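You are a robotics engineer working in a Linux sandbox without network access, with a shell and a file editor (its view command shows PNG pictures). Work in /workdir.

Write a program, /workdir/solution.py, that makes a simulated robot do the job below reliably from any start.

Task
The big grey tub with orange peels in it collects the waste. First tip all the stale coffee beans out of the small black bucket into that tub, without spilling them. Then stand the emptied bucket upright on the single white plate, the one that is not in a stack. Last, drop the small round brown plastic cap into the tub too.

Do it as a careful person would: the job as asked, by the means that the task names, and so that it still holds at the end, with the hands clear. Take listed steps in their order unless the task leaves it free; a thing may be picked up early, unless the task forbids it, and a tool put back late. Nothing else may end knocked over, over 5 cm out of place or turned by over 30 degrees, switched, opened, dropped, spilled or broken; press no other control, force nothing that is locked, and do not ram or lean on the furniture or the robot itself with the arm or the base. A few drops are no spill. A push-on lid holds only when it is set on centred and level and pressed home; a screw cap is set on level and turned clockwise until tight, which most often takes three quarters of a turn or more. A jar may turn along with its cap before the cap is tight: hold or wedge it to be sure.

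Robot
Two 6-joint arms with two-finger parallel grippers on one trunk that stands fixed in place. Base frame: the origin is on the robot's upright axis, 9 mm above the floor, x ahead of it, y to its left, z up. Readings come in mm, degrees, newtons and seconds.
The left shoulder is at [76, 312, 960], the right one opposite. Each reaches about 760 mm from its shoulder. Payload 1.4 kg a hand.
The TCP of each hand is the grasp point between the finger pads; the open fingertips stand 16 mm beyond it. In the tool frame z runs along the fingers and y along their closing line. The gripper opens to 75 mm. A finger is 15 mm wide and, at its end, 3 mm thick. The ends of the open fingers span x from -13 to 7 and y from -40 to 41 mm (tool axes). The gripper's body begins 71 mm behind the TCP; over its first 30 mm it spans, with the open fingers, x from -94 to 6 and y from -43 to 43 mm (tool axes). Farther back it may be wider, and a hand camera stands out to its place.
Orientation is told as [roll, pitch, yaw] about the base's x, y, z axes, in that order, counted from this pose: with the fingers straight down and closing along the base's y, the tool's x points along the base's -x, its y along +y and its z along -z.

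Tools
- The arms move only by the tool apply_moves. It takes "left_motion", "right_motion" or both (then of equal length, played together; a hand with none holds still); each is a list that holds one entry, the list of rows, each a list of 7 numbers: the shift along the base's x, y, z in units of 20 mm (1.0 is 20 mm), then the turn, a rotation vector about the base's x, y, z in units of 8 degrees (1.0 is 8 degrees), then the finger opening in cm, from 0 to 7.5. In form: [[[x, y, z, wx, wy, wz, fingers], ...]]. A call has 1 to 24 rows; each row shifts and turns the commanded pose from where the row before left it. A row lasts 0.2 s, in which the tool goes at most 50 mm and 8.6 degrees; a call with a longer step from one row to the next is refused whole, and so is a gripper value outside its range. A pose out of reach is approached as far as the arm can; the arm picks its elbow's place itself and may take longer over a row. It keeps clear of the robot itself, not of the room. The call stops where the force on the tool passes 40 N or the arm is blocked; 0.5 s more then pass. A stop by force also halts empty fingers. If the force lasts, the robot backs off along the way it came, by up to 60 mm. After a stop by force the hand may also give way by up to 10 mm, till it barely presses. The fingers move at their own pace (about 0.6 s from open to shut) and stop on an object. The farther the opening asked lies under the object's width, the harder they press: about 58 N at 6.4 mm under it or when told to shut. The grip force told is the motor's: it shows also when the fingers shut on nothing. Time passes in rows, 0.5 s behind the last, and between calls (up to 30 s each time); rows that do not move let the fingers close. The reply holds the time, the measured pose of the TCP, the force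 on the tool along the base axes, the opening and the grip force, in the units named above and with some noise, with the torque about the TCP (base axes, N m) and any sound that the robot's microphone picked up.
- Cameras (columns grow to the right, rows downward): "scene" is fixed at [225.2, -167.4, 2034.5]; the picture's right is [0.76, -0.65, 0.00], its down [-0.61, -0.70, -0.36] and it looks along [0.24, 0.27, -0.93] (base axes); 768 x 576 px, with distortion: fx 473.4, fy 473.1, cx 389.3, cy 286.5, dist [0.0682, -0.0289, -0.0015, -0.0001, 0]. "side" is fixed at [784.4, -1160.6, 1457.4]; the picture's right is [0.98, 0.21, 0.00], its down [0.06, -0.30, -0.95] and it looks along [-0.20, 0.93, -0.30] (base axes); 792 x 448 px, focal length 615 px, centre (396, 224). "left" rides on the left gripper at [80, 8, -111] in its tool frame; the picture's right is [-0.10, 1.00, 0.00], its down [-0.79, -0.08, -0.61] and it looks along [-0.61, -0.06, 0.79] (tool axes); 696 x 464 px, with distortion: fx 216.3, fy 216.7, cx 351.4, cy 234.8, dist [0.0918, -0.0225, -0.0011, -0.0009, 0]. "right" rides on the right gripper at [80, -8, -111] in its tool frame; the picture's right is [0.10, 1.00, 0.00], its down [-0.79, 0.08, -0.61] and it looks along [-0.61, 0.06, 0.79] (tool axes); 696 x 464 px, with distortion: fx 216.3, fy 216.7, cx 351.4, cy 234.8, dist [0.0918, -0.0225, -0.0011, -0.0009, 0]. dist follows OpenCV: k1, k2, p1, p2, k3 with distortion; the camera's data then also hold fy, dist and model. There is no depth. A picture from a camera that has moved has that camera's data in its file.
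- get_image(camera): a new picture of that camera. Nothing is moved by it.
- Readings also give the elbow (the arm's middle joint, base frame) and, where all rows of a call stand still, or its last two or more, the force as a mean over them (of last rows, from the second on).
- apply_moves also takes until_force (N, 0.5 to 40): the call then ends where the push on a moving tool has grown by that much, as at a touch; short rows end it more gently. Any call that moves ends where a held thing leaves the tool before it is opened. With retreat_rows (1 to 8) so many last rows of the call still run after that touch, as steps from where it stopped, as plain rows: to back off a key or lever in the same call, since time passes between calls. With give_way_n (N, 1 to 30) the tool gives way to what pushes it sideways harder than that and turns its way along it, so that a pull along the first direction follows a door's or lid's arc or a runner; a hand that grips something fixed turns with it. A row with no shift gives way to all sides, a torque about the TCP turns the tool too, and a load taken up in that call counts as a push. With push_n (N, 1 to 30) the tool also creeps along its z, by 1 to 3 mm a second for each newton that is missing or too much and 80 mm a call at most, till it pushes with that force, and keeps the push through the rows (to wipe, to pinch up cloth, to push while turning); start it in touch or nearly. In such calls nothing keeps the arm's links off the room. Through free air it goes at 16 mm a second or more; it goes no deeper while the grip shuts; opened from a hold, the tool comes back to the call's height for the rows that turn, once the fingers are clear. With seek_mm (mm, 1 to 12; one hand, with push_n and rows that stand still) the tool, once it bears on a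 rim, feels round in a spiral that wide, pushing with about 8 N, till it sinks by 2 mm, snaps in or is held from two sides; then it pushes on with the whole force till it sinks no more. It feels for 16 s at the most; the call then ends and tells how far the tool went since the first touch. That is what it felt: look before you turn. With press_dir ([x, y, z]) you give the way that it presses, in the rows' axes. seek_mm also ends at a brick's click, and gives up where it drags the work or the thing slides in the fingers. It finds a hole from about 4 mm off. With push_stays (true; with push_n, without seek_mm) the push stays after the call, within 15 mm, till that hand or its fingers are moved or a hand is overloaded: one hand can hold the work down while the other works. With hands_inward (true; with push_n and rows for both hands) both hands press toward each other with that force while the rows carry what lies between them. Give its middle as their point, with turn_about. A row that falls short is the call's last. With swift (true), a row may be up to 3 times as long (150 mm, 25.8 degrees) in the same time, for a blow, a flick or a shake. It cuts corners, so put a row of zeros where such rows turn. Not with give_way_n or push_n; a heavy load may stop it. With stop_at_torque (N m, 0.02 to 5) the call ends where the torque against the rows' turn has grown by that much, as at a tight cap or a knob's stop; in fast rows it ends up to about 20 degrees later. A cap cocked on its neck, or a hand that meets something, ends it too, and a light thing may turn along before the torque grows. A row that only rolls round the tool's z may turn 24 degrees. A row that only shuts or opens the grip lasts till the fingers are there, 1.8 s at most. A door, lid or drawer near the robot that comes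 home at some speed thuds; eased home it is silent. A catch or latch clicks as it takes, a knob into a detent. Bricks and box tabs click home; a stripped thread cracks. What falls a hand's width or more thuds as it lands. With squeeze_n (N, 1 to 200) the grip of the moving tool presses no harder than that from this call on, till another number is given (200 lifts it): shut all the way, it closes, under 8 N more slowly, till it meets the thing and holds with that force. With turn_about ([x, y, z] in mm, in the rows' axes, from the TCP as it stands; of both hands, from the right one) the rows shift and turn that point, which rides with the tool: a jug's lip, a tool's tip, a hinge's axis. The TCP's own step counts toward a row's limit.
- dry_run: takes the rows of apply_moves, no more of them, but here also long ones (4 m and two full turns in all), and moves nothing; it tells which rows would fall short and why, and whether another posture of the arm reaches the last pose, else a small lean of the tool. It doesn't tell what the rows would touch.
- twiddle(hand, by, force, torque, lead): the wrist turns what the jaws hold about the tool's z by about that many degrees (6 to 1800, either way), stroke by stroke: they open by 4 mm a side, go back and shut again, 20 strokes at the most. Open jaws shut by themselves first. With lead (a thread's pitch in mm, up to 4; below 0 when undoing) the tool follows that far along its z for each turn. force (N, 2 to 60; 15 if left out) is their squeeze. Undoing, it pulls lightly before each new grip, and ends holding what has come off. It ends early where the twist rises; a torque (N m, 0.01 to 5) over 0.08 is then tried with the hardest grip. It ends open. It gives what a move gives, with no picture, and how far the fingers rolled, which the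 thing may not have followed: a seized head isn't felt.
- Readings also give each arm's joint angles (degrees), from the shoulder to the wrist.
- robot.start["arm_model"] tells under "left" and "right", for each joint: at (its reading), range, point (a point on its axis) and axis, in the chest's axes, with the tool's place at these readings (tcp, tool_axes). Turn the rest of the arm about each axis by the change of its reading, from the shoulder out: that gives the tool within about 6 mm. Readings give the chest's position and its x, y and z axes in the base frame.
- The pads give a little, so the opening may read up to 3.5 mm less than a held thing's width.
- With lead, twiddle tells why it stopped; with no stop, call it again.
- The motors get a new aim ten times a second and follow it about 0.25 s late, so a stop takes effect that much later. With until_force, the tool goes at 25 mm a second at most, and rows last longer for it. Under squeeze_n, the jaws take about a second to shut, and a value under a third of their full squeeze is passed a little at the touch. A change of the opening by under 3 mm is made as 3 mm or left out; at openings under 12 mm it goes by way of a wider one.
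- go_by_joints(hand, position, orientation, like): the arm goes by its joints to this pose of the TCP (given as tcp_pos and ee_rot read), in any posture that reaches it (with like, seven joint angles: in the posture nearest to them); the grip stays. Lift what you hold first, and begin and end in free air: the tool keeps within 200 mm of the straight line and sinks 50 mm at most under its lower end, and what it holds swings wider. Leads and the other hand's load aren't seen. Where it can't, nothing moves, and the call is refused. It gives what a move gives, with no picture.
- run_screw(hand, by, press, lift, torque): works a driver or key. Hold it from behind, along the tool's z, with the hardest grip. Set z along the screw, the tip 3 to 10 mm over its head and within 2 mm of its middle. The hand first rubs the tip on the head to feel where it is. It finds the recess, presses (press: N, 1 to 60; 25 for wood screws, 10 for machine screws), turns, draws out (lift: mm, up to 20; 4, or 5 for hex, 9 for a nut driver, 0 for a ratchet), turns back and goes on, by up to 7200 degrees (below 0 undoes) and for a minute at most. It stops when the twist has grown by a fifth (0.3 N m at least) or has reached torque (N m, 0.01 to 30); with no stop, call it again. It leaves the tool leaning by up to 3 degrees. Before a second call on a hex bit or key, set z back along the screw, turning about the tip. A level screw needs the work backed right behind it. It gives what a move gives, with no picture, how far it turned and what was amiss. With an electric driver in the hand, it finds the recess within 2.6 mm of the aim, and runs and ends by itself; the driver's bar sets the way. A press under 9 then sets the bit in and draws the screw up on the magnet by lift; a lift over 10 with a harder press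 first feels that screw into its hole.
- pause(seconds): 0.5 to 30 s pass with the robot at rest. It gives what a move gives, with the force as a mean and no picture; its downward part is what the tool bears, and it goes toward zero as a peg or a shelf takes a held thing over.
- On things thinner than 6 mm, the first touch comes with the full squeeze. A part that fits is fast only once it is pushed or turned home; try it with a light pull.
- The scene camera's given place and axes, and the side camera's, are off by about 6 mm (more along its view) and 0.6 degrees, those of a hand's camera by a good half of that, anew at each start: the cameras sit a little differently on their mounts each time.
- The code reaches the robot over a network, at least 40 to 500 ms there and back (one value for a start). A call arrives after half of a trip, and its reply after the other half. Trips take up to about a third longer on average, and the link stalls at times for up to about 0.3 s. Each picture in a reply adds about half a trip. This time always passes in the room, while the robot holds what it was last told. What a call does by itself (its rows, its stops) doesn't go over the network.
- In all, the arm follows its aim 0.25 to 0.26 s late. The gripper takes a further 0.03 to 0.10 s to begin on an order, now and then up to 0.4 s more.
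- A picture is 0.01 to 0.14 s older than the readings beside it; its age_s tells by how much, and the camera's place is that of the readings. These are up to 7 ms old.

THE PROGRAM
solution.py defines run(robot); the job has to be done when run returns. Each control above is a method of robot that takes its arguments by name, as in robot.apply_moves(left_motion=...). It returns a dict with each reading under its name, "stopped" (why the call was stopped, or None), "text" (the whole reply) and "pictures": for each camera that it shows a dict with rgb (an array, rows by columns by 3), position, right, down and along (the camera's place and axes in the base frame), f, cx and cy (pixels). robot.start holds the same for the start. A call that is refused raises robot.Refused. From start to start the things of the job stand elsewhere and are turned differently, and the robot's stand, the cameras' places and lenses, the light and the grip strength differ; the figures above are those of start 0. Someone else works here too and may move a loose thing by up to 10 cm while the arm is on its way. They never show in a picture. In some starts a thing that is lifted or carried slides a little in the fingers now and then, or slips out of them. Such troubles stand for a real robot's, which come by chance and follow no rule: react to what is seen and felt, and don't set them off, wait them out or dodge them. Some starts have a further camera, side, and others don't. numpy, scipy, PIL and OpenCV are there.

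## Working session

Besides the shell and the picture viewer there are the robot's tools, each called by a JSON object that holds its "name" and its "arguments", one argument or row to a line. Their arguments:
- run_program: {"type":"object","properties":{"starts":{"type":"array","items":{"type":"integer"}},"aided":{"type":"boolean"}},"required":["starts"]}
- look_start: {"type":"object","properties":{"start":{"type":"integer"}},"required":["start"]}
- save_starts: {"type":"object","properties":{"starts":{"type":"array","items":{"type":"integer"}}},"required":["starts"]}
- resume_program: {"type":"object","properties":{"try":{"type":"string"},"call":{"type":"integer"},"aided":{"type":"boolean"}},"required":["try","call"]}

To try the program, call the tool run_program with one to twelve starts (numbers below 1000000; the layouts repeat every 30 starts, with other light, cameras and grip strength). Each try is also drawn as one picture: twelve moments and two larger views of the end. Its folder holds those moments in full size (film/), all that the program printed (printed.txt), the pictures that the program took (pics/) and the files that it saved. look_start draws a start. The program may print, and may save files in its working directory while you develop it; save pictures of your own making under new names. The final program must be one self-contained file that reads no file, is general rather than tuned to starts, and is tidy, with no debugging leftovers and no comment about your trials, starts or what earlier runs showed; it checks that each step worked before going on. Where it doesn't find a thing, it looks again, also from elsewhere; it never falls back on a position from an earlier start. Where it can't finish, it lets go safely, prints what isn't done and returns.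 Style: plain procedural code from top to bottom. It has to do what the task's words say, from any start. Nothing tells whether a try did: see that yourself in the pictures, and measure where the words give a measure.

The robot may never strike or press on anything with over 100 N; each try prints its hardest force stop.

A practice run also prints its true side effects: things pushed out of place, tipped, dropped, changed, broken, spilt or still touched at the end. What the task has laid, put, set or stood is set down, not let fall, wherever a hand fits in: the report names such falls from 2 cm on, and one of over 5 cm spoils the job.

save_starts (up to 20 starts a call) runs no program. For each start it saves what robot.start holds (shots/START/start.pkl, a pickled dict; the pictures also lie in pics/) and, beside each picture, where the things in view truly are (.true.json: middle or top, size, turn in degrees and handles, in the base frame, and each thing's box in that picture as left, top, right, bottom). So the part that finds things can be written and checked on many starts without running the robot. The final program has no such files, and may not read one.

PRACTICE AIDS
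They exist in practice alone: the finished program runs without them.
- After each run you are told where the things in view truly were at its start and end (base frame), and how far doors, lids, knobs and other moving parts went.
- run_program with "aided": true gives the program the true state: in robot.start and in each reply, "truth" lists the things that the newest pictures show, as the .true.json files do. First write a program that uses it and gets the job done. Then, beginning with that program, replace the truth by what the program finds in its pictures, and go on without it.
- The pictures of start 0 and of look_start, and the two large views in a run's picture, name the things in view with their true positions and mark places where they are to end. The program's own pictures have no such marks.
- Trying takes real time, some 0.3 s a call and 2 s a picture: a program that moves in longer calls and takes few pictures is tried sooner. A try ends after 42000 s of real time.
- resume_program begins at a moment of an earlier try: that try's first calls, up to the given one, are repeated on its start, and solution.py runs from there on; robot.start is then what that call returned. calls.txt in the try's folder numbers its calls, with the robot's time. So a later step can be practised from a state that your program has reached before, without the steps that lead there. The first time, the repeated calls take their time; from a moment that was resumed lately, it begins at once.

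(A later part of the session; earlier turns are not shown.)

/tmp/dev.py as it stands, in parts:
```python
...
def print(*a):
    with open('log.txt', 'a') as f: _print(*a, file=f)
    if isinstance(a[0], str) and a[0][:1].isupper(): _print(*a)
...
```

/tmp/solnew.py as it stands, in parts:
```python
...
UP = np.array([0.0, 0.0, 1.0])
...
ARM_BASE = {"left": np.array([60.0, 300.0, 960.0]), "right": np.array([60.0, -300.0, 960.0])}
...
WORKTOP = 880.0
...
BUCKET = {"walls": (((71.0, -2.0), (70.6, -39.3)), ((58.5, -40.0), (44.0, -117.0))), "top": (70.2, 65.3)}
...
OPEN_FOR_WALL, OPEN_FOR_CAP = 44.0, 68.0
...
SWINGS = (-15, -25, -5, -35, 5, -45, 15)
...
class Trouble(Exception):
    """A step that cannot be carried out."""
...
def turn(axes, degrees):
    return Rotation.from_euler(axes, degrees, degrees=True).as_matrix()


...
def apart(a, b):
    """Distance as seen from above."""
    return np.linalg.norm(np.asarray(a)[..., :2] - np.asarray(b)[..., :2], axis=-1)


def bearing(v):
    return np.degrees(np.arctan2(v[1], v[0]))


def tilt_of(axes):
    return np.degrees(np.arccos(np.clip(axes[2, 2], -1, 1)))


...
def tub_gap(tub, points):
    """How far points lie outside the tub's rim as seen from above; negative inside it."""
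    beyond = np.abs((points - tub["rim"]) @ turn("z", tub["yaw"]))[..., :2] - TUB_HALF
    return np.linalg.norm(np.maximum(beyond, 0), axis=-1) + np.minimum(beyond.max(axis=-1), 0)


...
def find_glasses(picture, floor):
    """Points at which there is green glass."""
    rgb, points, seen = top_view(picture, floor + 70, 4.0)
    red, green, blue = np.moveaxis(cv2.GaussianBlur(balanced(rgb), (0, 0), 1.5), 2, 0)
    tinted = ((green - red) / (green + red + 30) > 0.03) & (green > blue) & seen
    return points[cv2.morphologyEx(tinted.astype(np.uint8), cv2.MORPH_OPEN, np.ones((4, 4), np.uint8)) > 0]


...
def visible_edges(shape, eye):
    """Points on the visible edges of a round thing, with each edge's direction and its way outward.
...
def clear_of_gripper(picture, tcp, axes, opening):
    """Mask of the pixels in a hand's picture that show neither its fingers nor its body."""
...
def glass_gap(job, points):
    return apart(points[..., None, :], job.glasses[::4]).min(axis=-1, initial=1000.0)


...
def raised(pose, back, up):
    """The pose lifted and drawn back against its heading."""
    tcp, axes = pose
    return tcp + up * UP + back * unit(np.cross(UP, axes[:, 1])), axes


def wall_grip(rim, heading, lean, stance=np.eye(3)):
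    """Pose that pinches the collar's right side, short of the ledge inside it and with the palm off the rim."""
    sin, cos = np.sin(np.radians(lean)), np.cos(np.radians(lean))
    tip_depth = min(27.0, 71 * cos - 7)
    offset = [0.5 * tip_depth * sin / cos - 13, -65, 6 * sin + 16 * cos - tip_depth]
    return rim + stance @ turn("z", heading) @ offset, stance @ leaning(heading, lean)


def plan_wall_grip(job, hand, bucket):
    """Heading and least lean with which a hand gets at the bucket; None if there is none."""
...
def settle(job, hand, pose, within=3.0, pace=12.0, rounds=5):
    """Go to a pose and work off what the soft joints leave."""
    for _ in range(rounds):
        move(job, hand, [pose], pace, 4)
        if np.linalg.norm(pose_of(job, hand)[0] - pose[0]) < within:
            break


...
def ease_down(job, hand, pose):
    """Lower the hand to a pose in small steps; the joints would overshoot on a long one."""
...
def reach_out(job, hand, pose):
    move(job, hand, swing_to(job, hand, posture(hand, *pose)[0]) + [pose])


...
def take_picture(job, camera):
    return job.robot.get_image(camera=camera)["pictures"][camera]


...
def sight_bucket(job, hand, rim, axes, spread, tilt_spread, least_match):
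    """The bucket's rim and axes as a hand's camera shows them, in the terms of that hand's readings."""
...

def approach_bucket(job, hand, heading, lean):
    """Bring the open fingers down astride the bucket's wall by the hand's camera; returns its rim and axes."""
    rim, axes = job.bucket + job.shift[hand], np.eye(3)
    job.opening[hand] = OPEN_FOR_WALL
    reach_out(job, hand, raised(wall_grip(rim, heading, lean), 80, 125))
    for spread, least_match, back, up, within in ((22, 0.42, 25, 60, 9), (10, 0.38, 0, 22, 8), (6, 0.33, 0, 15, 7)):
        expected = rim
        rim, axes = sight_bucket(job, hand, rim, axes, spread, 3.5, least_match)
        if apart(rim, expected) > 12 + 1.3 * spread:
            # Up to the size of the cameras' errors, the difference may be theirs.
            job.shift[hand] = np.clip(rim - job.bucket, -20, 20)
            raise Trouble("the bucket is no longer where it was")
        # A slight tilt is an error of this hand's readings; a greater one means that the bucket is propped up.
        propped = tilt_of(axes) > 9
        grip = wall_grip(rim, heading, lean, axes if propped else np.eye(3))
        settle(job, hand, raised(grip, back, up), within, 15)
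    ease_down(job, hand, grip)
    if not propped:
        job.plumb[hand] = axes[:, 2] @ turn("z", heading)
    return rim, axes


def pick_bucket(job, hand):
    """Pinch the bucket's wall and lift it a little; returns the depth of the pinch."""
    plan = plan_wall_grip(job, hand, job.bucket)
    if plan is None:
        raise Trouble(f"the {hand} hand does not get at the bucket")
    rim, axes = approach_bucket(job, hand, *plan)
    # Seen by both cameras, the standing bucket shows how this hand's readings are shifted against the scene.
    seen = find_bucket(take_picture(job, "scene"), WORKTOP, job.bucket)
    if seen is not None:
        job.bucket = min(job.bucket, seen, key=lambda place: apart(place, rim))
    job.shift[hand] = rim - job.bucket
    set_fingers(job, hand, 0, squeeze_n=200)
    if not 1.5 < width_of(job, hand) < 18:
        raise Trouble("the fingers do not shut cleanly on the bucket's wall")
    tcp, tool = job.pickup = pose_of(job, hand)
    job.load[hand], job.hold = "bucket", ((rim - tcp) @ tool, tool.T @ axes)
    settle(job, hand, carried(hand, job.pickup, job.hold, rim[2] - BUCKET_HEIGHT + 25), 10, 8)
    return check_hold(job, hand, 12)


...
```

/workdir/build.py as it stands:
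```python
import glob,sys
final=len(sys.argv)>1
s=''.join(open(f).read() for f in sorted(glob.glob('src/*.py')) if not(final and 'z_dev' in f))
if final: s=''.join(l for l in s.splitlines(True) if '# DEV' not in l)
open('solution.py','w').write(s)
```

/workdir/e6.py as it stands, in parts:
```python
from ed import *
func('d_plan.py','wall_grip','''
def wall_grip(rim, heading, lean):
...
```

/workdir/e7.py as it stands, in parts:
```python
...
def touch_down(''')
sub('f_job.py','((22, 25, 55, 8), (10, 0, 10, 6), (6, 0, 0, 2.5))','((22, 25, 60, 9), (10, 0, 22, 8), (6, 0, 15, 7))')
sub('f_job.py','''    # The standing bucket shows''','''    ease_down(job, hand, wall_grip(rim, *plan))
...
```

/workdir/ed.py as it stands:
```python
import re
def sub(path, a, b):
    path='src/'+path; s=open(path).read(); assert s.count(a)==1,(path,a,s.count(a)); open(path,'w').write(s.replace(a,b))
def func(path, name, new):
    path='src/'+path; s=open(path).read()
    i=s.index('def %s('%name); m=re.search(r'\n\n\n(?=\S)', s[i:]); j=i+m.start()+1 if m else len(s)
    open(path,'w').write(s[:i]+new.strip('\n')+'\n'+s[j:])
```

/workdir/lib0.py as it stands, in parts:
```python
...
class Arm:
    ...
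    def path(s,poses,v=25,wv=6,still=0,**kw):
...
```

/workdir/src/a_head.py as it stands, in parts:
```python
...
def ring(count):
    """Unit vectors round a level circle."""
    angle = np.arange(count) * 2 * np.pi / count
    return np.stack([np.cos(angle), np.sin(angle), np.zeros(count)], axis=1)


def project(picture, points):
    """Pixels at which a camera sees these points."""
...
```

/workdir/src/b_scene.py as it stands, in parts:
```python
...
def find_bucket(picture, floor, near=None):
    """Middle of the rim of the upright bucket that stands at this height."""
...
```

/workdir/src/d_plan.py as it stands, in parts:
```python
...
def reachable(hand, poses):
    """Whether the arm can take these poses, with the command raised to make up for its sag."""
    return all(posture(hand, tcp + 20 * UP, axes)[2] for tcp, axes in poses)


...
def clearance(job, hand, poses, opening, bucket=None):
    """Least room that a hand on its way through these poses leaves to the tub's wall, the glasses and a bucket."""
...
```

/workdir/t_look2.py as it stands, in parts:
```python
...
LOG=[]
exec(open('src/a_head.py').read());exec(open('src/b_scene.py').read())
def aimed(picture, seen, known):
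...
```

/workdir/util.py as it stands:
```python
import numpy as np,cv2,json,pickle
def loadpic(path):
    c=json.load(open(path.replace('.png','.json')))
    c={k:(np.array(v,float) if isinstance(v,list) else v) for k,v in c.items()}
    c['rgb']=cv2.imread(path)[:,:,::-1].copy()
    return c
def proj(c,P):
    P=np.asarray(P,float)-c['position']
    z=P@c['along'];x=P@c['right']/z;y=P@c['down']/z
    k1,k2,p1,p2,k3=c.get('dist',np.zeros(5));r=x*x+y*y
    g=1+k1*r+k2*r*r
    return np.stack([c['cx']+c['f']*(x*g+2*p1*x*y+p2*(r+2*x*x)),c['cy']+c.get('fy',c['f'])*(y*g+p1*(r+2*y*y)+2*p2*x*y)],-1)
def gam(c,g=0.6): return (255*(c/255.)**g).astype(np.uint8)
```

```bash
cd /workdir && ls runs/034_start731009/pics/*.png | xargs -n1 basename | tr '\n' ' '; cat runs/034_start731009/calls.txt | tr '\n' ';'; python3 - <<'E'
import glob
from util import *
LOG=[]
exec(open('src/a_head.py').read());exec(open('src/b_scene.py').read())
T=[]
for f in sorted(glob.glob('runs/034_start731009/pics/*.png')):
    if '/000_' in f: continue
    c=loadpic(f); im=c['rgb'][:,:,::-1].copy()
    if 'scene' in f:
        b=find_bucket(c,880.); print(f[-13:],b,LOG[-1])
        if b is not None:
            for q in project(c,b+ring(40)*71): cv2.circle(im,tuple(q.astype(int)),1,(0,0,255),-1)
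    else: im=im[::-1,::-1].copy()
    im=cv2.resize(gam(im,.7),(400,290)); cv2.putText(im,f.split('/')[-1],(2,14),0,.5,(0,0,255),1); T.append(im)
T=T[:16]
while len(T)%4:T.append(T[0]*0)
cv2.imwrite('v/a.jpg',np.vstack([np.hstack(T[i:i+4]) for i in range(0,len(T),4)]))
E
```

```text
000_left.png 000_right.png 000_scene.png 000_side.png 007_scene.png 011_left.png 013_left.png 016_left.png 019_scene.png 023_left.png 031_scene.png 035_left.png 039_scene.png 043_left.png 047_scene.png 051_left.png 055_scene.png 059_left.png 066_left.png 071_scene.png 075_left.png 079_scene.png 1 2.1 s apply_moves;2 6.2 s apply_moves;3 8.5 s apply_moves;4 12.9 s apply_moves;5 13.2 s get_image;6 22.1 s apply_moves;7 23.4 s apply_moves;8 23.6 s get_image;9 26.4 s apply_moves;10 26.5 s get_image;11 28.6 s apply_moves;12 28.8 s get_image;13 31.1 s apply_moves;14 31.9 s apply_moves;15 32.1 s get_image;16 33.6 s apply_moves;17 35.1 s apply_moves;18 36.6 s apply_moves;19 36.7 s get_image;20 38.9 s apply_moves;21 40.1 s apply_moves;22 41.2 s apply_moves;23 46.8 s apply_moves;24 48.6 s apply_moves;25 48.8 s get_image;26 57.5 s apply_moves;27 59.2 s apply_moves;28 59.3 s get_image;29 66.7 s apply_moves;30 68.1 s apply_moves;31 68.3 s get_image;32 77.1 s apply_moves;33 78.8 s apply_moves;34 78.9 s get_image;35 86.1 s apply_moves;36 87.6 s apply_moves;37 87.7 s get_image;38 96.5 s apply_moves;39 98.2 s apply_moves;40 98.3 s get_image;41 105.5 s apply_moves;42 107.0 s apply_moves;43 107.1 s get_image;44 115.9 s apply_moves;45 117.5 s apply_moves;46 117.7 s get_image;47 121.7 s apply_moves;48 122.5 s apply_moves;49 123.4 s apply_moves;50 124.2 s apply_moves;51 125.1 s apply_moves;52 125.2 s get_image;53 128.4 s apply_moves;54 133.8 s apply_moves;55 135.9 s apply_moves;56 136.0 s get_image;57 144.9 s apply_moves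;58 146.6 s apply_moves;59 146.7 s get_image;60 153.8 s apply_moves;61 155.2 s apply_moves;62 155.4 s get_image;007_scene.png [690.  88. 998.] ('bucket', 0.8105437755584717)
019_scene.png [690.  90. 998.] ('bucket', 0.6036961078643799)
031_scene.png [700.  40. 998.] ('bucket', 0.8388350009918213)
039_scene.png [700.  40. 998.] ('bucket', 0.8350251317024231)
047_scene.png [700.  40. 998.] ('bucket', 0.843968391418457)
055_scene.png [700.  40. 998.] ('bucket', 0.8387836813926697)
071_scene.png [700.  40. 998.] ('bucket', 0.8416987657546997)
079_scene.png [700.  40. 998.] ('bucket', 0.8365787267684937)
```

View /workdir/v/a.jpg

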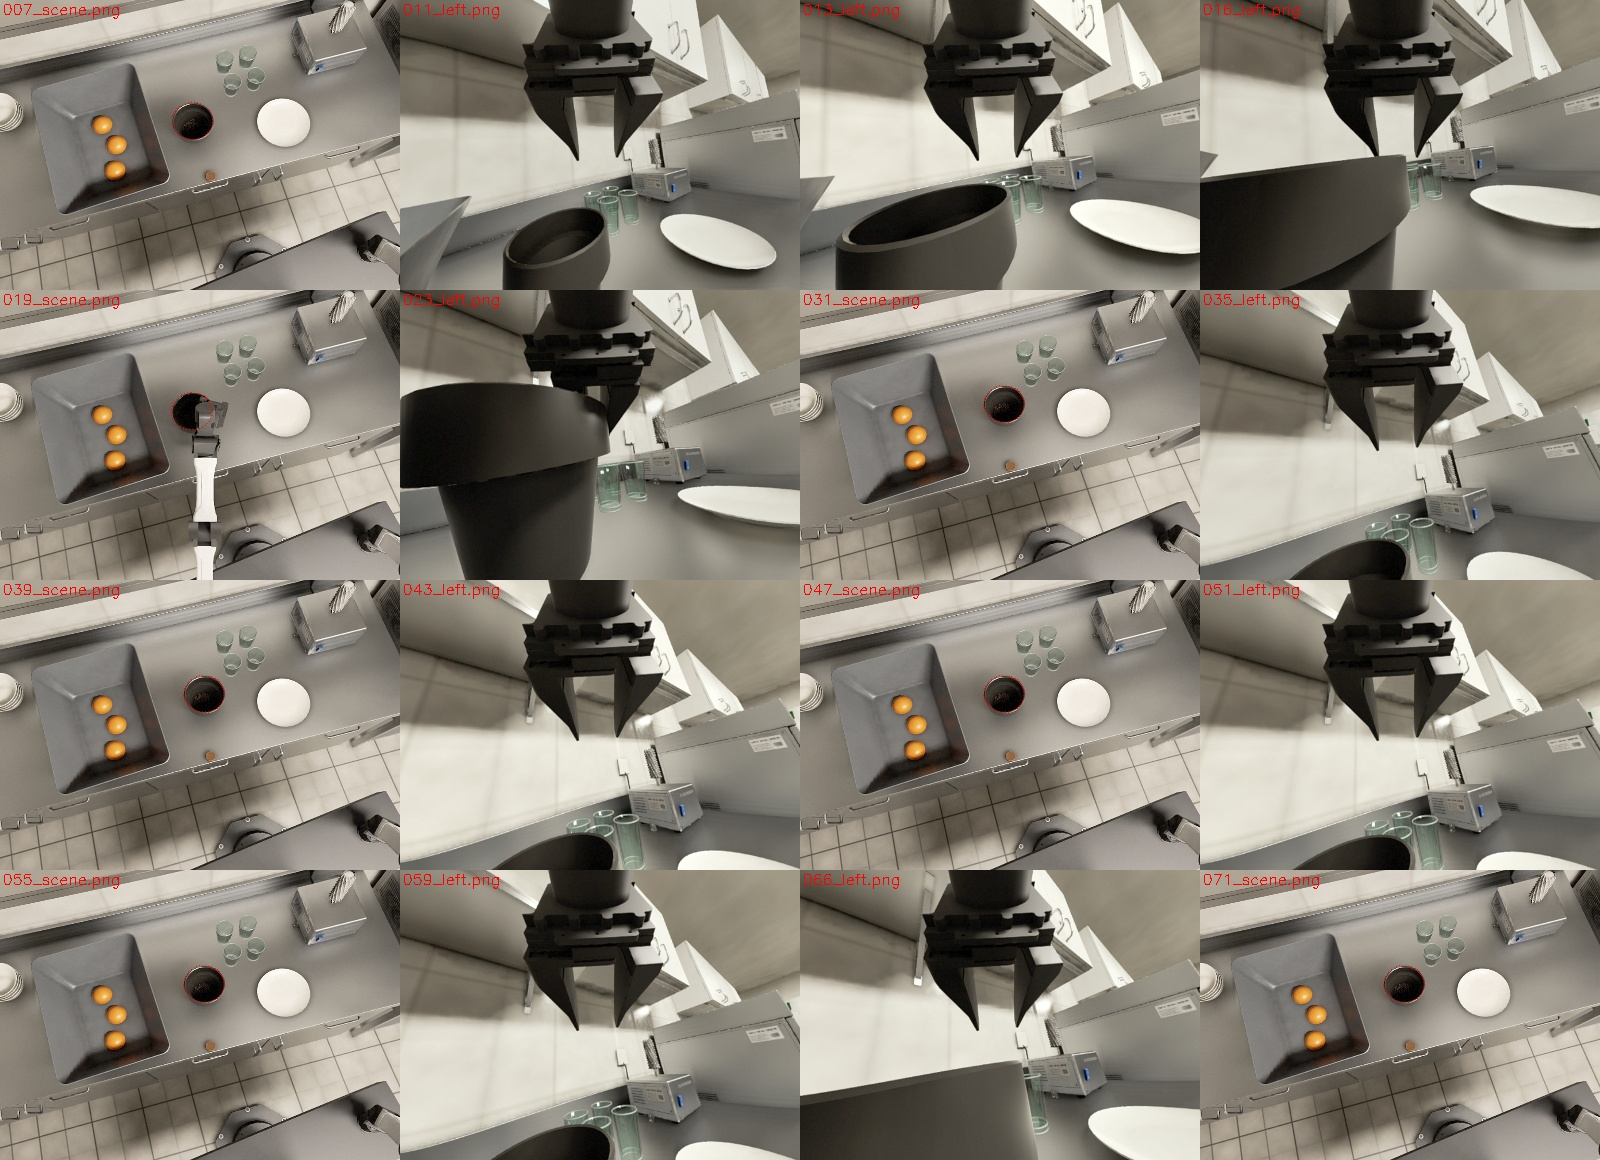

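```bash
cd /workdir && cp solution_v29.py /tmp/solnew.py && cat > t_lean.py <<'E'
import json,glob,pickle,sys,time
sys.path.insert(0,'/tmp')
from solnew import *
from multiprocessing import Pool
def one(s):
    T={t['name']:t for f in glob.glob(f'shots/{s}/pics/*.true.json') for t in json.load(open(f))['things']}
    d=pickle.load(open(f'shots/{s}/start.pkl','rb'));sh=np.array([4,0,6.])
    P=lambda n,h:np.array([*T[n]['centre'][:2],880.+h])
    job=SimpleNamespace(shift={h:sh for h in ARM_BASE},tub=dict(rim=P('bussing tub',160),yaw=T['bussing tub']['yaw']),plate=P('breakfast plate',22),cap=P('lid',13),glasses=find_glasses(d['pictures']['scene'],880.))
    out=[]
    for k,v in enumerate([0*UP,*ring(8)*50,*ring(8)*95]):
        c=P('table bin',118)+v
        if k and (tub_gap(job.tub,c)<60 or apart(c,job.plate)<145 or apart(c,job.cap)<65 or glass_gap(job,c)<65): continue
        out.append(tuple((plan_wall_grip(job,h,c) or (0,90))[1] for h in ARM_BASE))
    return s,out
if __name__=='__main__':
    R=Pool(2).map(one,list(range(0,30)))
    from collections import Counter
    print([(s,o[0]) for s,o in R])
    print(sorted(Counter(min(x) for s,o in R for x in o[1:]).items()))
    print([(s,sum(min(x)==90 for x in o)) for s,o in R if any(min(x)==90 for x in o)])
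E
OMP_NUM_THREADS=1 python3 t_lean.py; cat > t_view.py <<'E'
import sys; sys.path.insert(0,'/tmp')
from solnew import *
def pic(tcp,ax,s=1):
    return dict(rgb=np.zeros((464,696,3)),position=tcp+ax@[80,8*s,-111],right=ax@[-.1*s,1,0],down=ax@[-.79,-.08*s,-.61],along=ax@[-.61,-.06*s,.79],f=216.3,cx=351,cy=235,dist=[0.0918, -0.0225, -0.0011, -0.0009, 0])
def frac(pose,s=1):
    p=pic(*pose,s); e=visible_edges(BUCKET,p['position']); u=clear_of_gripper(p,*pose,44)
    px=np.clip(np.round(project(p,e[:,0])),0,[695,463]).astype(int)
    return u[px[:,1],px[:,0]].mean()
if __name__=='__main__':
  for lean in (45,54,60,63,66,69,72,75):
    g=wall_grip(np.zeros(3),0,lean)
    print(lean,[('%d,%d'%b,'%.2f'%frac(raised(g,*b))) for b in ((80,125),(80,145),(25,60),(0,22),(100,90),(110,70),(50,45),(50,30),(25,30),(20,22))])
E
python3 t_view.py; python3 - <<'E'
import sys; sys.path.insert(0,'/tmp')
from solnew import *
from util import loadpic
np.set_printoptions(precision=1,suppress=True)
for n in (11,13,16,35,43,51,59,66,75):
    p=loadpic('runs/034_start731009/pics/%03d_left.png'%n)
    print(n,p['position'],'lean',np.degrees(np.arccos(-p['along'][2]))-37.7,'head',bearing(p['along']))
E
```

```text
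[(0, (54, 60)), (1, (54, 69)), (2, (69, 50)), (3, (57, 72)), (4, (54, 45)), (5, (54, 50)), (6, (54, 57)), (7, (63, 50)), (8, (66, 50)), (9, (54, 45)), (10, (54, 50)), (11, (54, 45)), (12, (60, 50)), (13, (54, 54)), (14, (54, 45)), (15, (57, 54)), (16, (54, 45)), (17, (54, 57)), (18, (72, 50)), (19, (72, 57)), (20, (66, 54)), (21, (54, 63)), (22, (69, 63)), (23, (54, 72)), (24, (54, 57)), (25, (63, 66)), (26, (57, 50)), (27, (54, 45)), (28, (54, 50)), (29, (63, 90))]
[(45, 128), (50, 47), (54, 78), (57, 29), (60, 19), (63, 14), (66, 14), (69, 15), (72, 8), (75, 10), (90, 7)]
[(3, 2), (19, 1), (22, 1), (25, 1), (29, 2)]
45 [('80,125', '0.87'), ('80,145', '0.80'), ('25,60', '0.84'), ('0,22', '0.80'), ('100,90', '1.00'), ('110,70', '0.96'), ('50,45', '0.92'), ('50,30', '0.93'), ('25,30', '0.86'), ('20,22', '0.85')]
54 [('80,125', '0.73'), ('80,145', '0.60'), ('25,60', '0.78'), ('0,22', '0.69'), ('100,90', '0.89'), ('110,70', '1.00'), ('50,45', '0.89'), ('50,30', '0.88'), ('25,30', '0.83'), ('20,22', '0.82')]
60 [('80,125', '0.65'), ('80,145', '0.47'), ('25,60', '0.75'), ('0,22', '0.47'), ('100,90', '0.85'), ('110,70', '0.90'), ('50,45', '0.86'), ('50,30', '0.79'), ('25,30', '0.72'), ('20,22', '0.70')]
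63 [('80,125', '0.55'), ('80,145', '0.42'), ('25,60', '0.74'), ('0,22', '0.45'), ('100,90', '0.81'), ('110,70', '0.87'), ('50,45', '0.85'), ('50,30', '0.74'), ('25,30', '0.69'), ('20,22', '0.70')]
66 [('80,125', '0.49'), ('80,145', '0.35'), ('25,60', '0.72'), ('0,22', '0.44'), ('100,90', '0.76'), ('110,70', '0.85'), ('50,45', '0.69'), ('50,30', '0.73'), ('25,30', '0.69'), ('20,22', '0.68')]
69 [('80,125', '0.43'), ('80,145', '0.29'), ('25,60', '0.70'), ('0,22', '0.44'), ('100,90', '0.73'), ('110,70', '0.83'), ('50,45', '0.66'), ('50,30', '0.71'), ('25,30', '0.67'), ('20,22', '0.66')]
72 [('80,125', '0.36'), ('80,145', '0.23'), ('25,60', '0.69'), ('0,22', '0.42'), ('100,90', '0.70'), ('110,70', '0.82'), ('50,45', '0.65'), ('50,30', '0.70'), ('25,30', '0.66'), ('20,22', '0.62')]
75 [('80,125', '0.31'), ('80,145', '0.15'), ('25,60', '0.68'), ('0,22', '0.41'), ('100,90', '0.67'), ('110,70', '0.77'), ('50,45', '0.57'), ('50,30', '0.68'), ('25,30', '0.63'), ('20,22', '0.59')]
11 [ 484.5  156.6 1097.9] lean 60.06440244175457 head -36.322852283522316
13 [ 541.3  119.1 1044.1] lean 59.99501703792862 head -37.65743082203797
16 [ 555.2  102.2 1008.2] lean 59.71180997362315 head -37.61755825227967
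35 [ 511.3  106.4 1091.6] lean 72.03680744769264 head -40.68316268013283
43 [ 524.   102.7 1079.2] lean 75.15497930284775 head -40.709202524273024
51 [ 523.3  100.8 1080.7] lean 75.23583381592744 head -40.92723409404875
59 [ 524.3  101.3 1079.8] lean 75.21717080322016 head -41.0554190858657
66 [ 588.9   51.  1013.1] lean 74.44179321280845 head -41.743985181708126
75 [ 524.1  101.9 1079.9] lean 75.14254441916175 head -41.013982198524204
```

```bash
cd /workdir && python3 - <<'E'
from t_view import *
for lean in (45,54,57,60,63,66,69,72,75):
    g=wall_grip(np.zeros(3),0,lean); up=np.interp(lean,(54,75),(125,70))
    print(lean,round(up),[('%d,%d'%b,'%.2f'%frac(raised(g,*b))) for b in ((80,up),(80,up+15),(90,up),(90,up+15),(35,55),(35,up/2),(35,up/2+9),(20,22),(20,30),(20,15),(12,22))])
E
```

```text
45 125 [('80,125', '0.87'), ('80,140', '0.81'), ('90,125', '0.90'), ('90,140', '0.85'), ('35,55', '0.87'), ('35,62', '0.89'), ('35,71', '0.84'), ('20,22', '0.85'), ('20,30', '0.85'), ('20,15', '0.85'), ('12,22', '0.84')]
54 125 [('80,125', '0.73'), ('80,140', '0.65'), ('90,125', '0.76'), ('90,140', '0.72'), ('35,55', '0.83'), ('35,62', '0.79'), ('35,71', '0.77'), ('20,22', '0.82'), ('20,30', '0.82'), ('20,15', '0.76'), ('12,22', '0.81')]
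57 117 [('80,117', '0.72'), ('80,132', '0.65'), ('90,117', '0.75'), ('90,132', '0.71'), ('35,55', '0.81'), ('35,58', '0.79'), ('35,67', '0.76'), ('20,22', '0.72'), ('20,30', '0.82'), ('20,15', '0.73'), ('12,22', '0.71')]
60 109 [('80,109', '0.72'), ('80,124', '0.65'), ('90,109', '0.75'), ('90,124', '0.71'), ('35,55', '0.79'), ('35,54', '0.79'), ('35,63', '0.75'), ('20,22', '0.70'), ('20,30', '0.70'), ('20,15', '0.72'), ('12,22', '0.68')]
63 101 [('80,101', '0.72'), ('80,116', '0.66'), ('90,101', '0.74'), ('90,116', '0.69'), ('35,55', '0.77'), ('35,50', '0.78'), ('35,59', '0.75'), ('20,22', '0.70'), ('20,30', '0.67'), ('20,15', '0.70'), ('12,22', '0.56')]
66 94 [('80,93', '0.71'), ('80,108', '0.68'), ('90,93', '0.73'), ('90,108', '0.69'), ('35,55', '0.75'), ('35,46', '0.78'), ('35,55', '0.75'), ('20,22', '0.68'), ('20,30', '0.66'), ('20,15', '0.69'), ('12,22', '0.53')]
69 86 [('80,85', '0.71'), ('80,100', '0.68'), ('90,85', '0.72'), ('90,100', '0.68'), ('35,55', '0.74'), ('35,42', '0.58'), ('35,51', '0.75'), ('20,22', '0.66'), ('20,30', '0.62'), ('20,15', '0.69'), ('12,22', '0.52')]
72 78 [('80,77', '0.71'), ('80,92', '0.67'), ('90,77', '0.73'), ('90,92', '0.68'), ('35,55', '0.72'), ('35,38', '0.61'), ('35,47', '0.50'), ('20,22', '0.62'), ('20,30', '0.57'), ('20,15', '0.66'), ('12,22', '0.50')]
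75 70 [('80,70', '0.72'), ('80,85', '0.67'), ('90,70', '0.73'), ('90,85', '0.67'), ('35,55', '0.42'), ('35,35', '0.64'), ('35,44', '0.51'), ('20,22', '0.59'), ('20,30', '0.56'), ('20,15', '0.64'), ('12,22', '0.49')]
```

```bash
cd /workdir && python3 - <<'E'
from ed import *
func('d_plan.py','plan_wall_grip','''def viewpoints(grip, lean):
    """Poses on the way to a wall grip that have the bucket in view. The more a hand leans, the higher it looks."""
    return raised(grip, 80, np.interp(lean, (54, 75), (125, 70))), raised(grip, 25, 60), raised(grip, 20, 22)


def plan_wall_grip(job, hand, bucket):
    """Heading and least lean with which a hand gets at the bucket; None if there is none."""
    rim = bucket + job.shift[hand]
    leans = (54, 57, 60, 63, 66, 69, 72, 75) if hand == "left" else (45, 50, 54, 57, 60, 63, 66, 69, 72, 75)
    for room, lean, swing in product((22, 10, 0), leans, SWINGS):
        heading = bearing(rim - ARM_BASE[hand]) + swing
        grip = wall_grip(rim, heading, lean)
        way = [raised(grip, 100, 125), *viewpoints(grip, lean), raised(grip, 0, 15), grip]
        if reachable(hand, way) and clearance(job, hand, way, OPEN_FOR_WALL) > room:
            return heading, lean
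    return None
''')
func('f_job.py','approach_bucket','''def compare_views(job, hand, rim):
    """Seen by both cameras, the standing bucket shows how a hand's readings are shifted against the scene."""
    seen = find_bucket(take_picture(job, "scene"), WORKTOP, job.bucket)
    print("again", seen, job.bucket, LOG[-1], rim - job.bucket)  # DEV
    if seen is not None:
        job.bucket = min(job.bucket, seen, key=lambda place: apart(place, rim))
    job.shift[hand] = np.clip(rim - job.bucket, -35, 35)


def approach_bucket(job, hand, heading, lean):
    """Bring the open fingers down astride the bucket's wall by the hand's camera; returns its rim and axes."""
    rim, axes = job.bucket + job.shift[hand], np.eye(3)
    grip = wall_grip(rim, heading, lean)
    job.opening[hand] = OPEN_FOR_WALL
    reach_out(job, hand, raised(grip, 100, 125))
    for stage, (within, spread, least_match) in enumerate(((14, 22, 0.42), (9, 10, 0.38), (8, 6, 0.33))):
        settle(job, hand, viewpoints(grip, lean)[stage], within, 15)
        expected = rim
        rim, axes = sight_bucket(job, hand, rim, axes, spread, 3.5, least_match)
        if apart(rim, expected) > 12 + 1.3 * spread:
            compare_views(job, hand, rim)
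            raise Trouble("the bucket is no longer where it was")
        # A slight tilt is an error of this hand's readings; a greater one means that the bucket is propped up.
        propped = tilt_of(axes) > 9
        grip = wall_grip(rim, heading, lean, axes if propped else np.eye(3))
    settle(job, hand, raised(grip, 0, 15), 7, 15)
    ease_down(job, hand, grip)
    if not propped:
        job.plumb[hand] = axes[:, 2] @ turn("z", heading)
    return rim, axes
''')
sub('f_job.py','''    # Seen by both cameras, the standing bucket shows how this hand's readings are shifted against the scene.
    seen = find_bucket(take_picture(job, "scene"), WORKTOP, job.bucket)
    print("again", seen, job.bucket, LOG[-1], rim - job.bucket)  # DEV
    if seen is not None:
        job.bucket = min(job.bucket, seen, key=lambda place: apart(place, rim))
    job.shift[hand] = rim - job.bucket
''','''    compare_views(job, hand, rim)
''')
E
grep -h "^again" runs/*/log.txt | python3 -c "
import sys,re,numpy as np
A=np.array([[float(x) for x in l[l.rindex('[')+1:l.rindex(']')].split()] for l in sys.stdin]);print(len(A),np.percentile(A,[0,1,5,50,95,99,100],axis=0))"
python3 build.py final; cp solution.py /tmp/solnew.py; OMP_NUM_THREADS=1 python3 t_lean.py; python3 build.py
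```

```text
53 [[-19.9   -36.4   -23.   ]
 [-18.496 -28.392 -22.376]
 [-15.84  -17.94  -16.42 ]
 [ -2.     -4.6     1.1  ]
 [ 14.6    14.38   18.38 ]
 [ 21.716  19.124  21.628]
 [ 22.6    19.8    22.2  ]]
[(0, (54, 60)), (1, (54, 69)), (2, (69, 50)), (3, (57, 72)), (4, (54, 45)), (5, (54, 50)), (6, (54, 57)), (7, (63, 50)), (8, (66, 50)), (9, (54, 45)), (10, (54, 50)), (11, (54, 45)), (12, (60, 50)), (13, (54, 54)), (14, (54, 45)), (15, (60, 54)), (16, (54, 45)), (17, (54, 57)), (18, (72, 50)), (19, (72, 57)), (20, (69, 54)), (21, (54, 63)), (22, (69, 63)), (23, (54, 72)), (24, (54, 57)), (25, (66, 66)), (26, (57, 50)), (27, (54, 45)), (28, (54, 50)), (29, (63, 90))]
[(45, 128), (50, 47), (54, 76), (57, 28), (60, 21), (63, 13), (66, 12), (69, 18), (72, 9), (75, 9), (90, 8)]
[(3, 2), (6, 1), (19, 1), (22, 1), (25, 1), (29, 2)]
```

{"name": "resume_program", "arguments": {
  "try": "034_start731009",
  "call": 24,
  "aided": true
}}

```text
start 731009: the program ran to its end; ended at 350 s after 138 calls; force stops 0; side effects: table bin tipped; picture: runs/035_start731009/film.png
truly, at the start (base frame, mm): table bin middle [694.0, 87.0, 944.0], turned 86.0 degrees; bussing tub middle [752.0, 393.0, 965.0], turned 177.0 degrees; breakfast plate middle [599.0, -235.0, 897.0], turned 42.0 degrees; lid middle [506.0, 96.0, 894.0], turned 83.0 degrees; clean bench fourth drawer middle [608.0, -464.0, 752.0], slid to 0.0 (shut 0.0, open 350.0); squeezed orange peel middle [657.0, 408.0, 903.0], turned -103.0 degrees; glass polisher switch middle [737.0, -439.0, 944.0], turned to -11.0 degrees (shut -11.0, open 11.0); water-spotted glass middle [790.0, -198.0, 929.0], turned 83.0 degrees; clean bench third drawer middle [672.0, 82.0, 752.0], slid to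 0.0 (shut 0.0, open 350.0); juice glass middle [801.0, -108.0, 929.0], turned 83.0 degrees; squeezed orange peel middle [750.0, 373.0, 903.0], turned -143.0 degrees
truly, at the end (base frame, mm): table bin middle [594.0, -37.0, 943.0], turned 17.0 degrees; bussing tub middle [752.0, 393.0, 965.0], turned 177.0 degrees; breakfast plate middle [599.0, -235.0, 897.0], turned 42.0 degrees; lid middle [506.0, 96.0, 894.0], turned 83.0 degrees; dishwasher switch middle [359.0, -873.0, 1209.0], turned to -11.0 degrees (shut -11.0, open 11.0)
truly, parts that move: clean bench fourth drawer slides from 0 (shut) to 350 (open) mm: 0 at the start, 0 to 0 on the way, 0 at the end; glass polisher switch turns from -11 (shut) to 11 (open) degrees: -11 at the start, -11 to -11 on the way, -11 at the end; clean bench third drawer slides from 0 (shut) to 350 (open) mm: 0 at the start, 0 to 0 on the way, 0 at the end; dishwasher switch turns from -11 (shut) to 11 (open) degrees: -11 at the start, -11 to -11 on the way, -11 at the end; eighth double wall unit light button slides from 0 (shut) to 2 (open) mm: -0 at the start, -0 to -0 on the way, -0 at the end; polisher brush turns from 0 (shut) to 360 (open) degrees: 0 at the start, 0 to 0 on the way, 0 at the end
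Setback: stopped in row 11 (right hand): the held thing left the tool; the commanded pose is now the measured one
Setback: the bucket is not to be seen
Setback: the bucket is not to be seen
Setback: the right hand does not see the bucket where it should be
Setback: the bucket is not to be seen
Setback: the bucket is not to be seen
Setback: the bucket is not to be seen
Setback: the bucket is not to be seen
Not done: the bucket is not on the plate; the cap is not in the tub
```

```bash
cd /workdir && grep -v "^  pic scene\|^found \(tub\|plate\|cap\)" runs/035_start731009/log.txt | sed 's/(\[506.*//' | head -95 | cut -c1-170
```

```text
found bucket [700.  40. 998.] [('tub', 0.79), ('bucket', 0.84)]
specks 580.0
plan left (np.float64(-37.10944834375167), 66)
  mv 59.0 left [ 589.3   45.3 1118.4] err [-1.   3.8  5.3] [-0.5 -0.2  0.7] F [-9.6, 3.5, -5.6] w 44.5 [22 28 62 25 77 -5]
  mv 60.3 left [ 605.3   28.9 1081.5] err [-0.9 -0.6 -0.2] [ 0.   0.3 -0.1] F [-6.5, 3.3, -2.6] w 44.5 [23 33 62 20 78 -6]
  pic left ([703.0, 40.0, 944.0], 0, [885.0, 1003.0]) 
fit 1 bucket left [ 707.1   34.1 1011. ] moved [ 7.1 -5.9 13. ] tilt [-0.2  2.3] match 0.70
  mv 62.9 left [ 659.7   -9.7 1066.7] err [ 2.5 -0.1  5.6] [-0.4 -1.3 -0.4] F [-4.0, 1.9, -1.0] w 44.5 [25 56 26 31 78 -5]
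  pic left ([703.0, 40.0, 944.0], 0, [885.0, 1003.0]) 
fit 2 bucket left [ 701.8   31.3 1013.4] moved [-5.3 -2.8  2.4] tilt [0.1 2.9] match 0.70
  mv 65.1 left [ 656.   -14.7 1009.4] err [  0.2   0.8 -16.1] [ 1.   1.8 -0. ] F [5.9, -2.6, 0.8] w 44.5 [26 53 43 21 80 -5]
  mv 66.2 left [ 656.   -16.  1017.4] err [ 0.2 -0.5 -8.1] [0.3 0.9 0.1] F [-5.2, 2.9, -2.8] w 44.5 [26 52 44 20 80 -4]
  mv 67.1 left [ 656.3  -15.5 1024.6] err [ 0.5 -0.  -0.9] [-0.   0.2  0. ] F [3.2, -0.2, -0.9] w 44.5 [26 51 44 20 80 -5]
  pic left ([703.0, 40.0, 944.0], 0, [885.0, 1003.0]) 
fit 3 bucket left [ 700.8   33.  1012.8] moved [-1.   1.7 -0.6] tilt [-0.2  2.5] match 0.77
  mv 69.0 left [ 670.3  -26.2 1043. ] err [-0.5 -0.3 25.1] [-1.4 -2.8 -0. ] F [-8.4, 5.3, -3.1] w 44.5 [26 57 31 23 80 -5]
  mv 70.0 left [ 669.9  -25.7 1013.4] err [-0.9  0.2 -4.5] [0.2 0.5 0. ] F [-9.1, 3.7, -3.0] w 44.5 [26 60 30 25 80 -4]
   ease [-0.9  0.2 10.5]
   ease [-0.6 -0.7  6.6]
   ease [-0.9  0.3 -7.9]
again [700.  40. 998.] [700.  40. 998.] ('bucket', 0.6700616478919983) [ 0.8 -7.  14.8]
  fingers left 0 4.1 50.8 [ 670.9  -26.1 1002.2]
  mv 74.8 left [ 668.7  -25.7 1007.3] err [ -2.2   0.4 -27.1] [1.8 3.1 0.3] F [10.1, -4.5, -0.6] w 4.4 [26 52 49  8 79 -3]
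  mv 76.4 left [ 668.9  -26.6 1017.7] err [ -2.   -0.5 -16.7] [ 0.5  2.3 -0.2] F [3.4, -2.3, -2.9] w 4.4 [26 52 49  8 78 -2]
  mv 77.6 left [ 671.4  -27.2 1036.1] err [ 0.5 -1.1  1.7] [-0.4  0.  -0.2] F [-3.8, 1.6, -5.2] w 4.1 [26 51 48  7 79 -3]
  pic left ([719.0, 23.0, 977.0], 11, [901.0, 1053.0]) 
fit 4 bucket left [ 707.6   25.7 1047.2] moved [ 7.3 -7.   2.8] tilt [-9.9  7.8] match 0.72
hold left [-10.4  63.9  -6.4] up [-88.  -1. -48.] depth 24.7 w 4.1
  mv 81.0 left [ 672.9  -27.7 1210.9] err [ 9.4 -4.7  5. ] [-0.1 -0.8  0.8] F [-4.7, 1.8, -4.2] w 4.1 [25 47 39 -5 79  2]
  pic left ([738.0, 10.0, 1160.0], 35, [1056.0, 1264.0]) 
fit 5 bucket left [ 705.7   28.1 1220.6] moved [ 0.8 -0.1  0.5] tilt [-27.7  20.7] match 0.59
hold left [-10.8  64.3  -5.6] up [-88.  -0. -47.] depth 24.9 w 4.1
  mv 88.9 left [ 641.2  318.8 1260.9] err [-7.4  2.5 19.2] [ 2.5 -0.8  1.2] F [-1.9, -1.0, -3.8] w 4.1 [  0  27  43  29 102  28]
  pic left ([640.0, 360.0, 1180.0], 26, [1083.0, 1276.0]) 
fit 6 bucket left [ 617.7  375.7 1244. ] moved [-1.7 -2.3  0.4] tilt [-24.2  16.1] match 0.59
hold left [-10.1  62.6  -7.9] up [-88.  -2. -47.] depth 24.1 w 4.1
  mv 93.4 left [ 648.4  339.6 1229.2] err [1.3 0.2 0. ] [0.8 0.7 1.3] F [4.1, 0.2, 2.7] w 4.1 [ -1  27  48  30 112  60]
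  mv 97.0 left [ 710.2  377.7 1201.3] err [-0.9  0.1 -4.3] [0.8 1.9 1. ] F [7.4, -0.5, 2.9] w 4.1 [ -2  38  47  17 122  87]
  mv 100.0 left [ 752.4  401.8 1198.9] err [ 2.4  2.5 -3.6] [0.3 1.  0.9] F [-15.8, -0.7, -6.6] w 4.1 [ -2  50  40   1 129 103]
  mv 102.4 left [ 746.4  403.9 1214.8] err [3.4 1.6 8.9] [ 0.2 -1.3  0.4] F [-1.7, 0.6, -0.9] w 4.1 [  0  56  42 -28 140 104]
  mv 104.7 left [ 701.6  400.  1244. ] err [ 7.1  0.2 -8.4] [0.5 0.7 0.6] F [0.7, -0.8, -1.8] w 4.1 [  2  55  47 -49 150 102]
tilt 136.53627340095184
  mv 114.4 left [ 637.3  318.9 1254.6] err [-13.3   0.2  13. ] [-4.7  0.5 -0.7] F [-4.3, 0.3, -4.6] w 4.1 [-2 27 43 32 98 34]
  mv 115.4 left [ 648.8  317.5 1242.5] err [-1.8 -1.2  0.9] [-0.2  0.4 -0.5] F [-8.1, 1.5, -5.2] w 4.1 [-1 27 46 27 99 30]
  pic left ([650.0, 360.0, 1163.0], 29, [1063.0, 1263.0]) 
fit 7 bucket left [ 627.7  375.9 1222.2] moved [ 1.3  1.7 -1.2] tilt [-23.9  19.3] match 0.71
hold left [-10.   64.3  -6.1] up [-87.  -1. -49.] depth 24.4 w 4.1
  mv 124.5 left [ 548.5  -78.1 1095.3] err [1.3 2.2 4. ] [-1.3  0.2 -0.8] F [-10.3, 7.6, -6.3] w 4.1 [34 36 54 25 76 -3]
  mv 126.2 left [ 546.1  -79.2 1046.1] err [-1.1  1.1  1.7] [ 0.2  0.3 -0.1] F [2.4, -0.9, 0.5] w 4.1 [35 37 61 21 78 -4]
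  mv 127.6 left [ 545.2  -78.8 1017. ] err [  0.1  -0.7 -10.6] [ 0.5  0.9 -0.2] F [9.4, -6.0, 2.5] w 4.1 [35 37 67 16 78 -4]
  mv 128.4 left [ 547.7  -80.1 1011.5] err [ 2.6 -2.  -2.1] [ 0.1 -0.1 -0.1] F [5.8, -4.5, 1.4] w 4.1 [35 36 69 12 78 -4]
   down 1 [ 1.3 -1.5  7.4] [5.9, -4.3, 1.6] ([593.0, -26.0, 945.0], 1, [884.0, 1006.0])
   down 2 [ 1.3 -0.8  6.8] [7.0, -5.3, 2.7] ([593.0, -26.0, 945.0], 1, [884.0, 1005.0])
  fingers left 34 34.0 0.0 [ 545.8  -78.1 1010.8]
  mv 135.1 left [ 491.5  -19.  1152.9] err [ 3.4 -3.3  7.1] [-0.5 -1.2  0.2] F [4.6, -4.0, 0.2] w 34.0 [33 20 63 34 77 -5]
  mv 141.8 left [ 237.2  513.9 1165.9] err [-2.8 -0.6  5.9] [ 0.4  0.3 -0.8] F [1.0, -1.6, 0.4] w 34.0 [-50 -21  87  65  89  -1]
found bucket [588. -26. 998.] [('tub', 0.79), ('bucket', 0.8)]
specks 9132.0
onplate None [ 594. -238.  902.]
plan right (np.float64(12.426576911645249), 45)
  mv 151.8 right [ 503.7 -112.9 1113.5] err [-1.1 -2.   1.9] [ 0.2 -0.2  0.3] F [-6.1, -4.3, -6.1] w 43.9 [25 22 57 57 98  9]
  mv 152.9 right [ 524.2 -104.6 1113.3] err [-0.1  2.   1.7] [ 0.1 -0.3 -0.1] F [-8.7, -5.4, -7.7] w 43.9 [25 28 46 61 99  9]
  pic right ([591.0, -24.0, 944.0], 0, [885.0, 1003.0]) 
fit 8 bucket right [ 598.4  -16.  1017.2] moved [10.4 10.  19.2] tilt [-4.7  2.5] match 0.67
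  mv 155.9 right [ 589.   -86.  1068.8] err [ 0.6 -1.2  3. ] [ 0.1 -0.7 -0.5] F [1.2, 0.9, 1.0] w 43.9 [24 49 22 64 99  8]
  pic right ([591.0, -24.0, 944.0], 0, [885.0, 1003.0]) 
fit 9 bucket right [ 601.1  -17.2 1017.5] moved [ 2.8 -1.2  0.3] tilt [-5.1  1.3] match 0.65
  mv 158.2 right [ 596.4  -82.5 1014.2] err [  0.3   2.4 -13.9] [-0.6  1.8  0.1] F [8.3, 4.4, 3.5] w 43.9 [24 45 41 51 98  8]
  mv 159.0 right [ 596.5  -83.8 1025.9] err [ 0.4  1.1 -2.2] [-0.2  0.5  0. ] F [8.6, 3.8, 4.5] w 43.9 [24 44 42 50 98  8]
  pic right ([591.0, -24.0, 944.0], 0, [885.0, 1003.0]) 
fit 10 bucket right [ 593.1  -15.4 1014.3] moved [-8.   1.8 -3.2] tilt [-4.3  2. ] match 0.62
  mv 160.9 right [ 607.8  -79.1 1036. ] err [ 0.2 -0.3 18.1] [ 1.  -1.9  0. ] F [5.6, 3.4, 3.6] w 43.9 [24 46 37 50 98  8]
  mv 161.9 right [ 606.8  -79.2 1014. ] err [-0.8 -0.4 -3.9] [-0.1  0.3  0.1] F [2.8, 1.5, 2.5] w 43.9 [24 47 39 50 98  8]
   ease [-0.8 -0.4 11.1]
   ease [-1.4 -1.   0.8]
again [584. -18. 998.] [588. -26. 998.] ('bucket', 0.5457119345664978) [ 5.1 10.6 16.3]
  fingers right 0 9.5 50.6 [ 605.8  -80.3 1003.3]
  mv 165.8 right [ 605.   -82.5 1016.1] err [ -0.8  -2.2 -17. ] [-1.   2.5 -0.1] F [6.9, 3.4, 1.5] w 9.5 [24 42 48 43 99  7]
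  mv 167.0 right [ 607.1  -81.7 1030.8] err [ 1.3 -1.4 -2.3] [-0.1  0.2 -0.1] F [5.5, 1.8, -0.5] w 9.5 [24 41 49 41 99  7]
  pic right ([597.0, -21.0, 971.0], 6, [903.0, 1039.0]) 
fit 11 bucket right [ 590.1  -11.8 1042.2] moved [-3.4  5.1  0.3] tilt [-9.7 -1.1] match 0.64
hold right [-8.4 71.7 -9.1] up [-64.   1. -77.] depth 28.9 w 9.5
  !! 171.3 stopped in row 11 (right hand) the held thing left the tool; the commanded pose is now the measured one
Setback: stopped in row 11 (right hand): the held thing left the tool; the commanded pose is now the measured one
  fingers right 44.0 43.5 0.0 [ 602.2 -205.7 1081. ]
  mv 173.8 right [ 578.2 -208.2 1118.9] err [ 3.2 -2.  -7.4] [-0.2  0.7  0.1] F [-0.4, -1.1, -3.5] w 43.5 [ 13  26  53  49 100   6]
  mv 178.7 right [ 237.4 -511.  1168.5] err [-2.6  3.5  8.5] [-0.7 -0.5  0.4] F [1.7, 0.2, -0.9] w 43.5 [-50 -21  88  65  90   0]
found bucket None [('tub', 0.79), ('bucket', 0.57)]
found bucket None [('cap', 0.31), ('bucket', 0.58)]
  mv 186.9 left [ 376.5  154.3 1160. ] err [-0.7  2.2  0. ] [-0.2 -0.4  0.6] F [1.3, -0.9, 3.5] w 34.0 [22 -1 70 69 82 -9]
  pic left ([594.0, -37.0, 943.0], 75, [838.0, 1048.0]) 
  pic left ([594.0, -37.0, 943.0], 75, [838.0, 1048.0]) 
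fit 12 bucket left [617.5 -16.7 991.1] moved [33.5  1.3 -6.9] tilt [-4.6 -5.2] match 0.46
fit 13 bucket left [618.3 -16.8 990.9] moved [34.3  1.2 -7.1] tilt [-5.7 -5.5] match 0.47
fit 14 bucket left [615.  -17.3 991.3] moved [31.   0.7 -6.7] tilt [-7.1 -7. ] match 0.47
```

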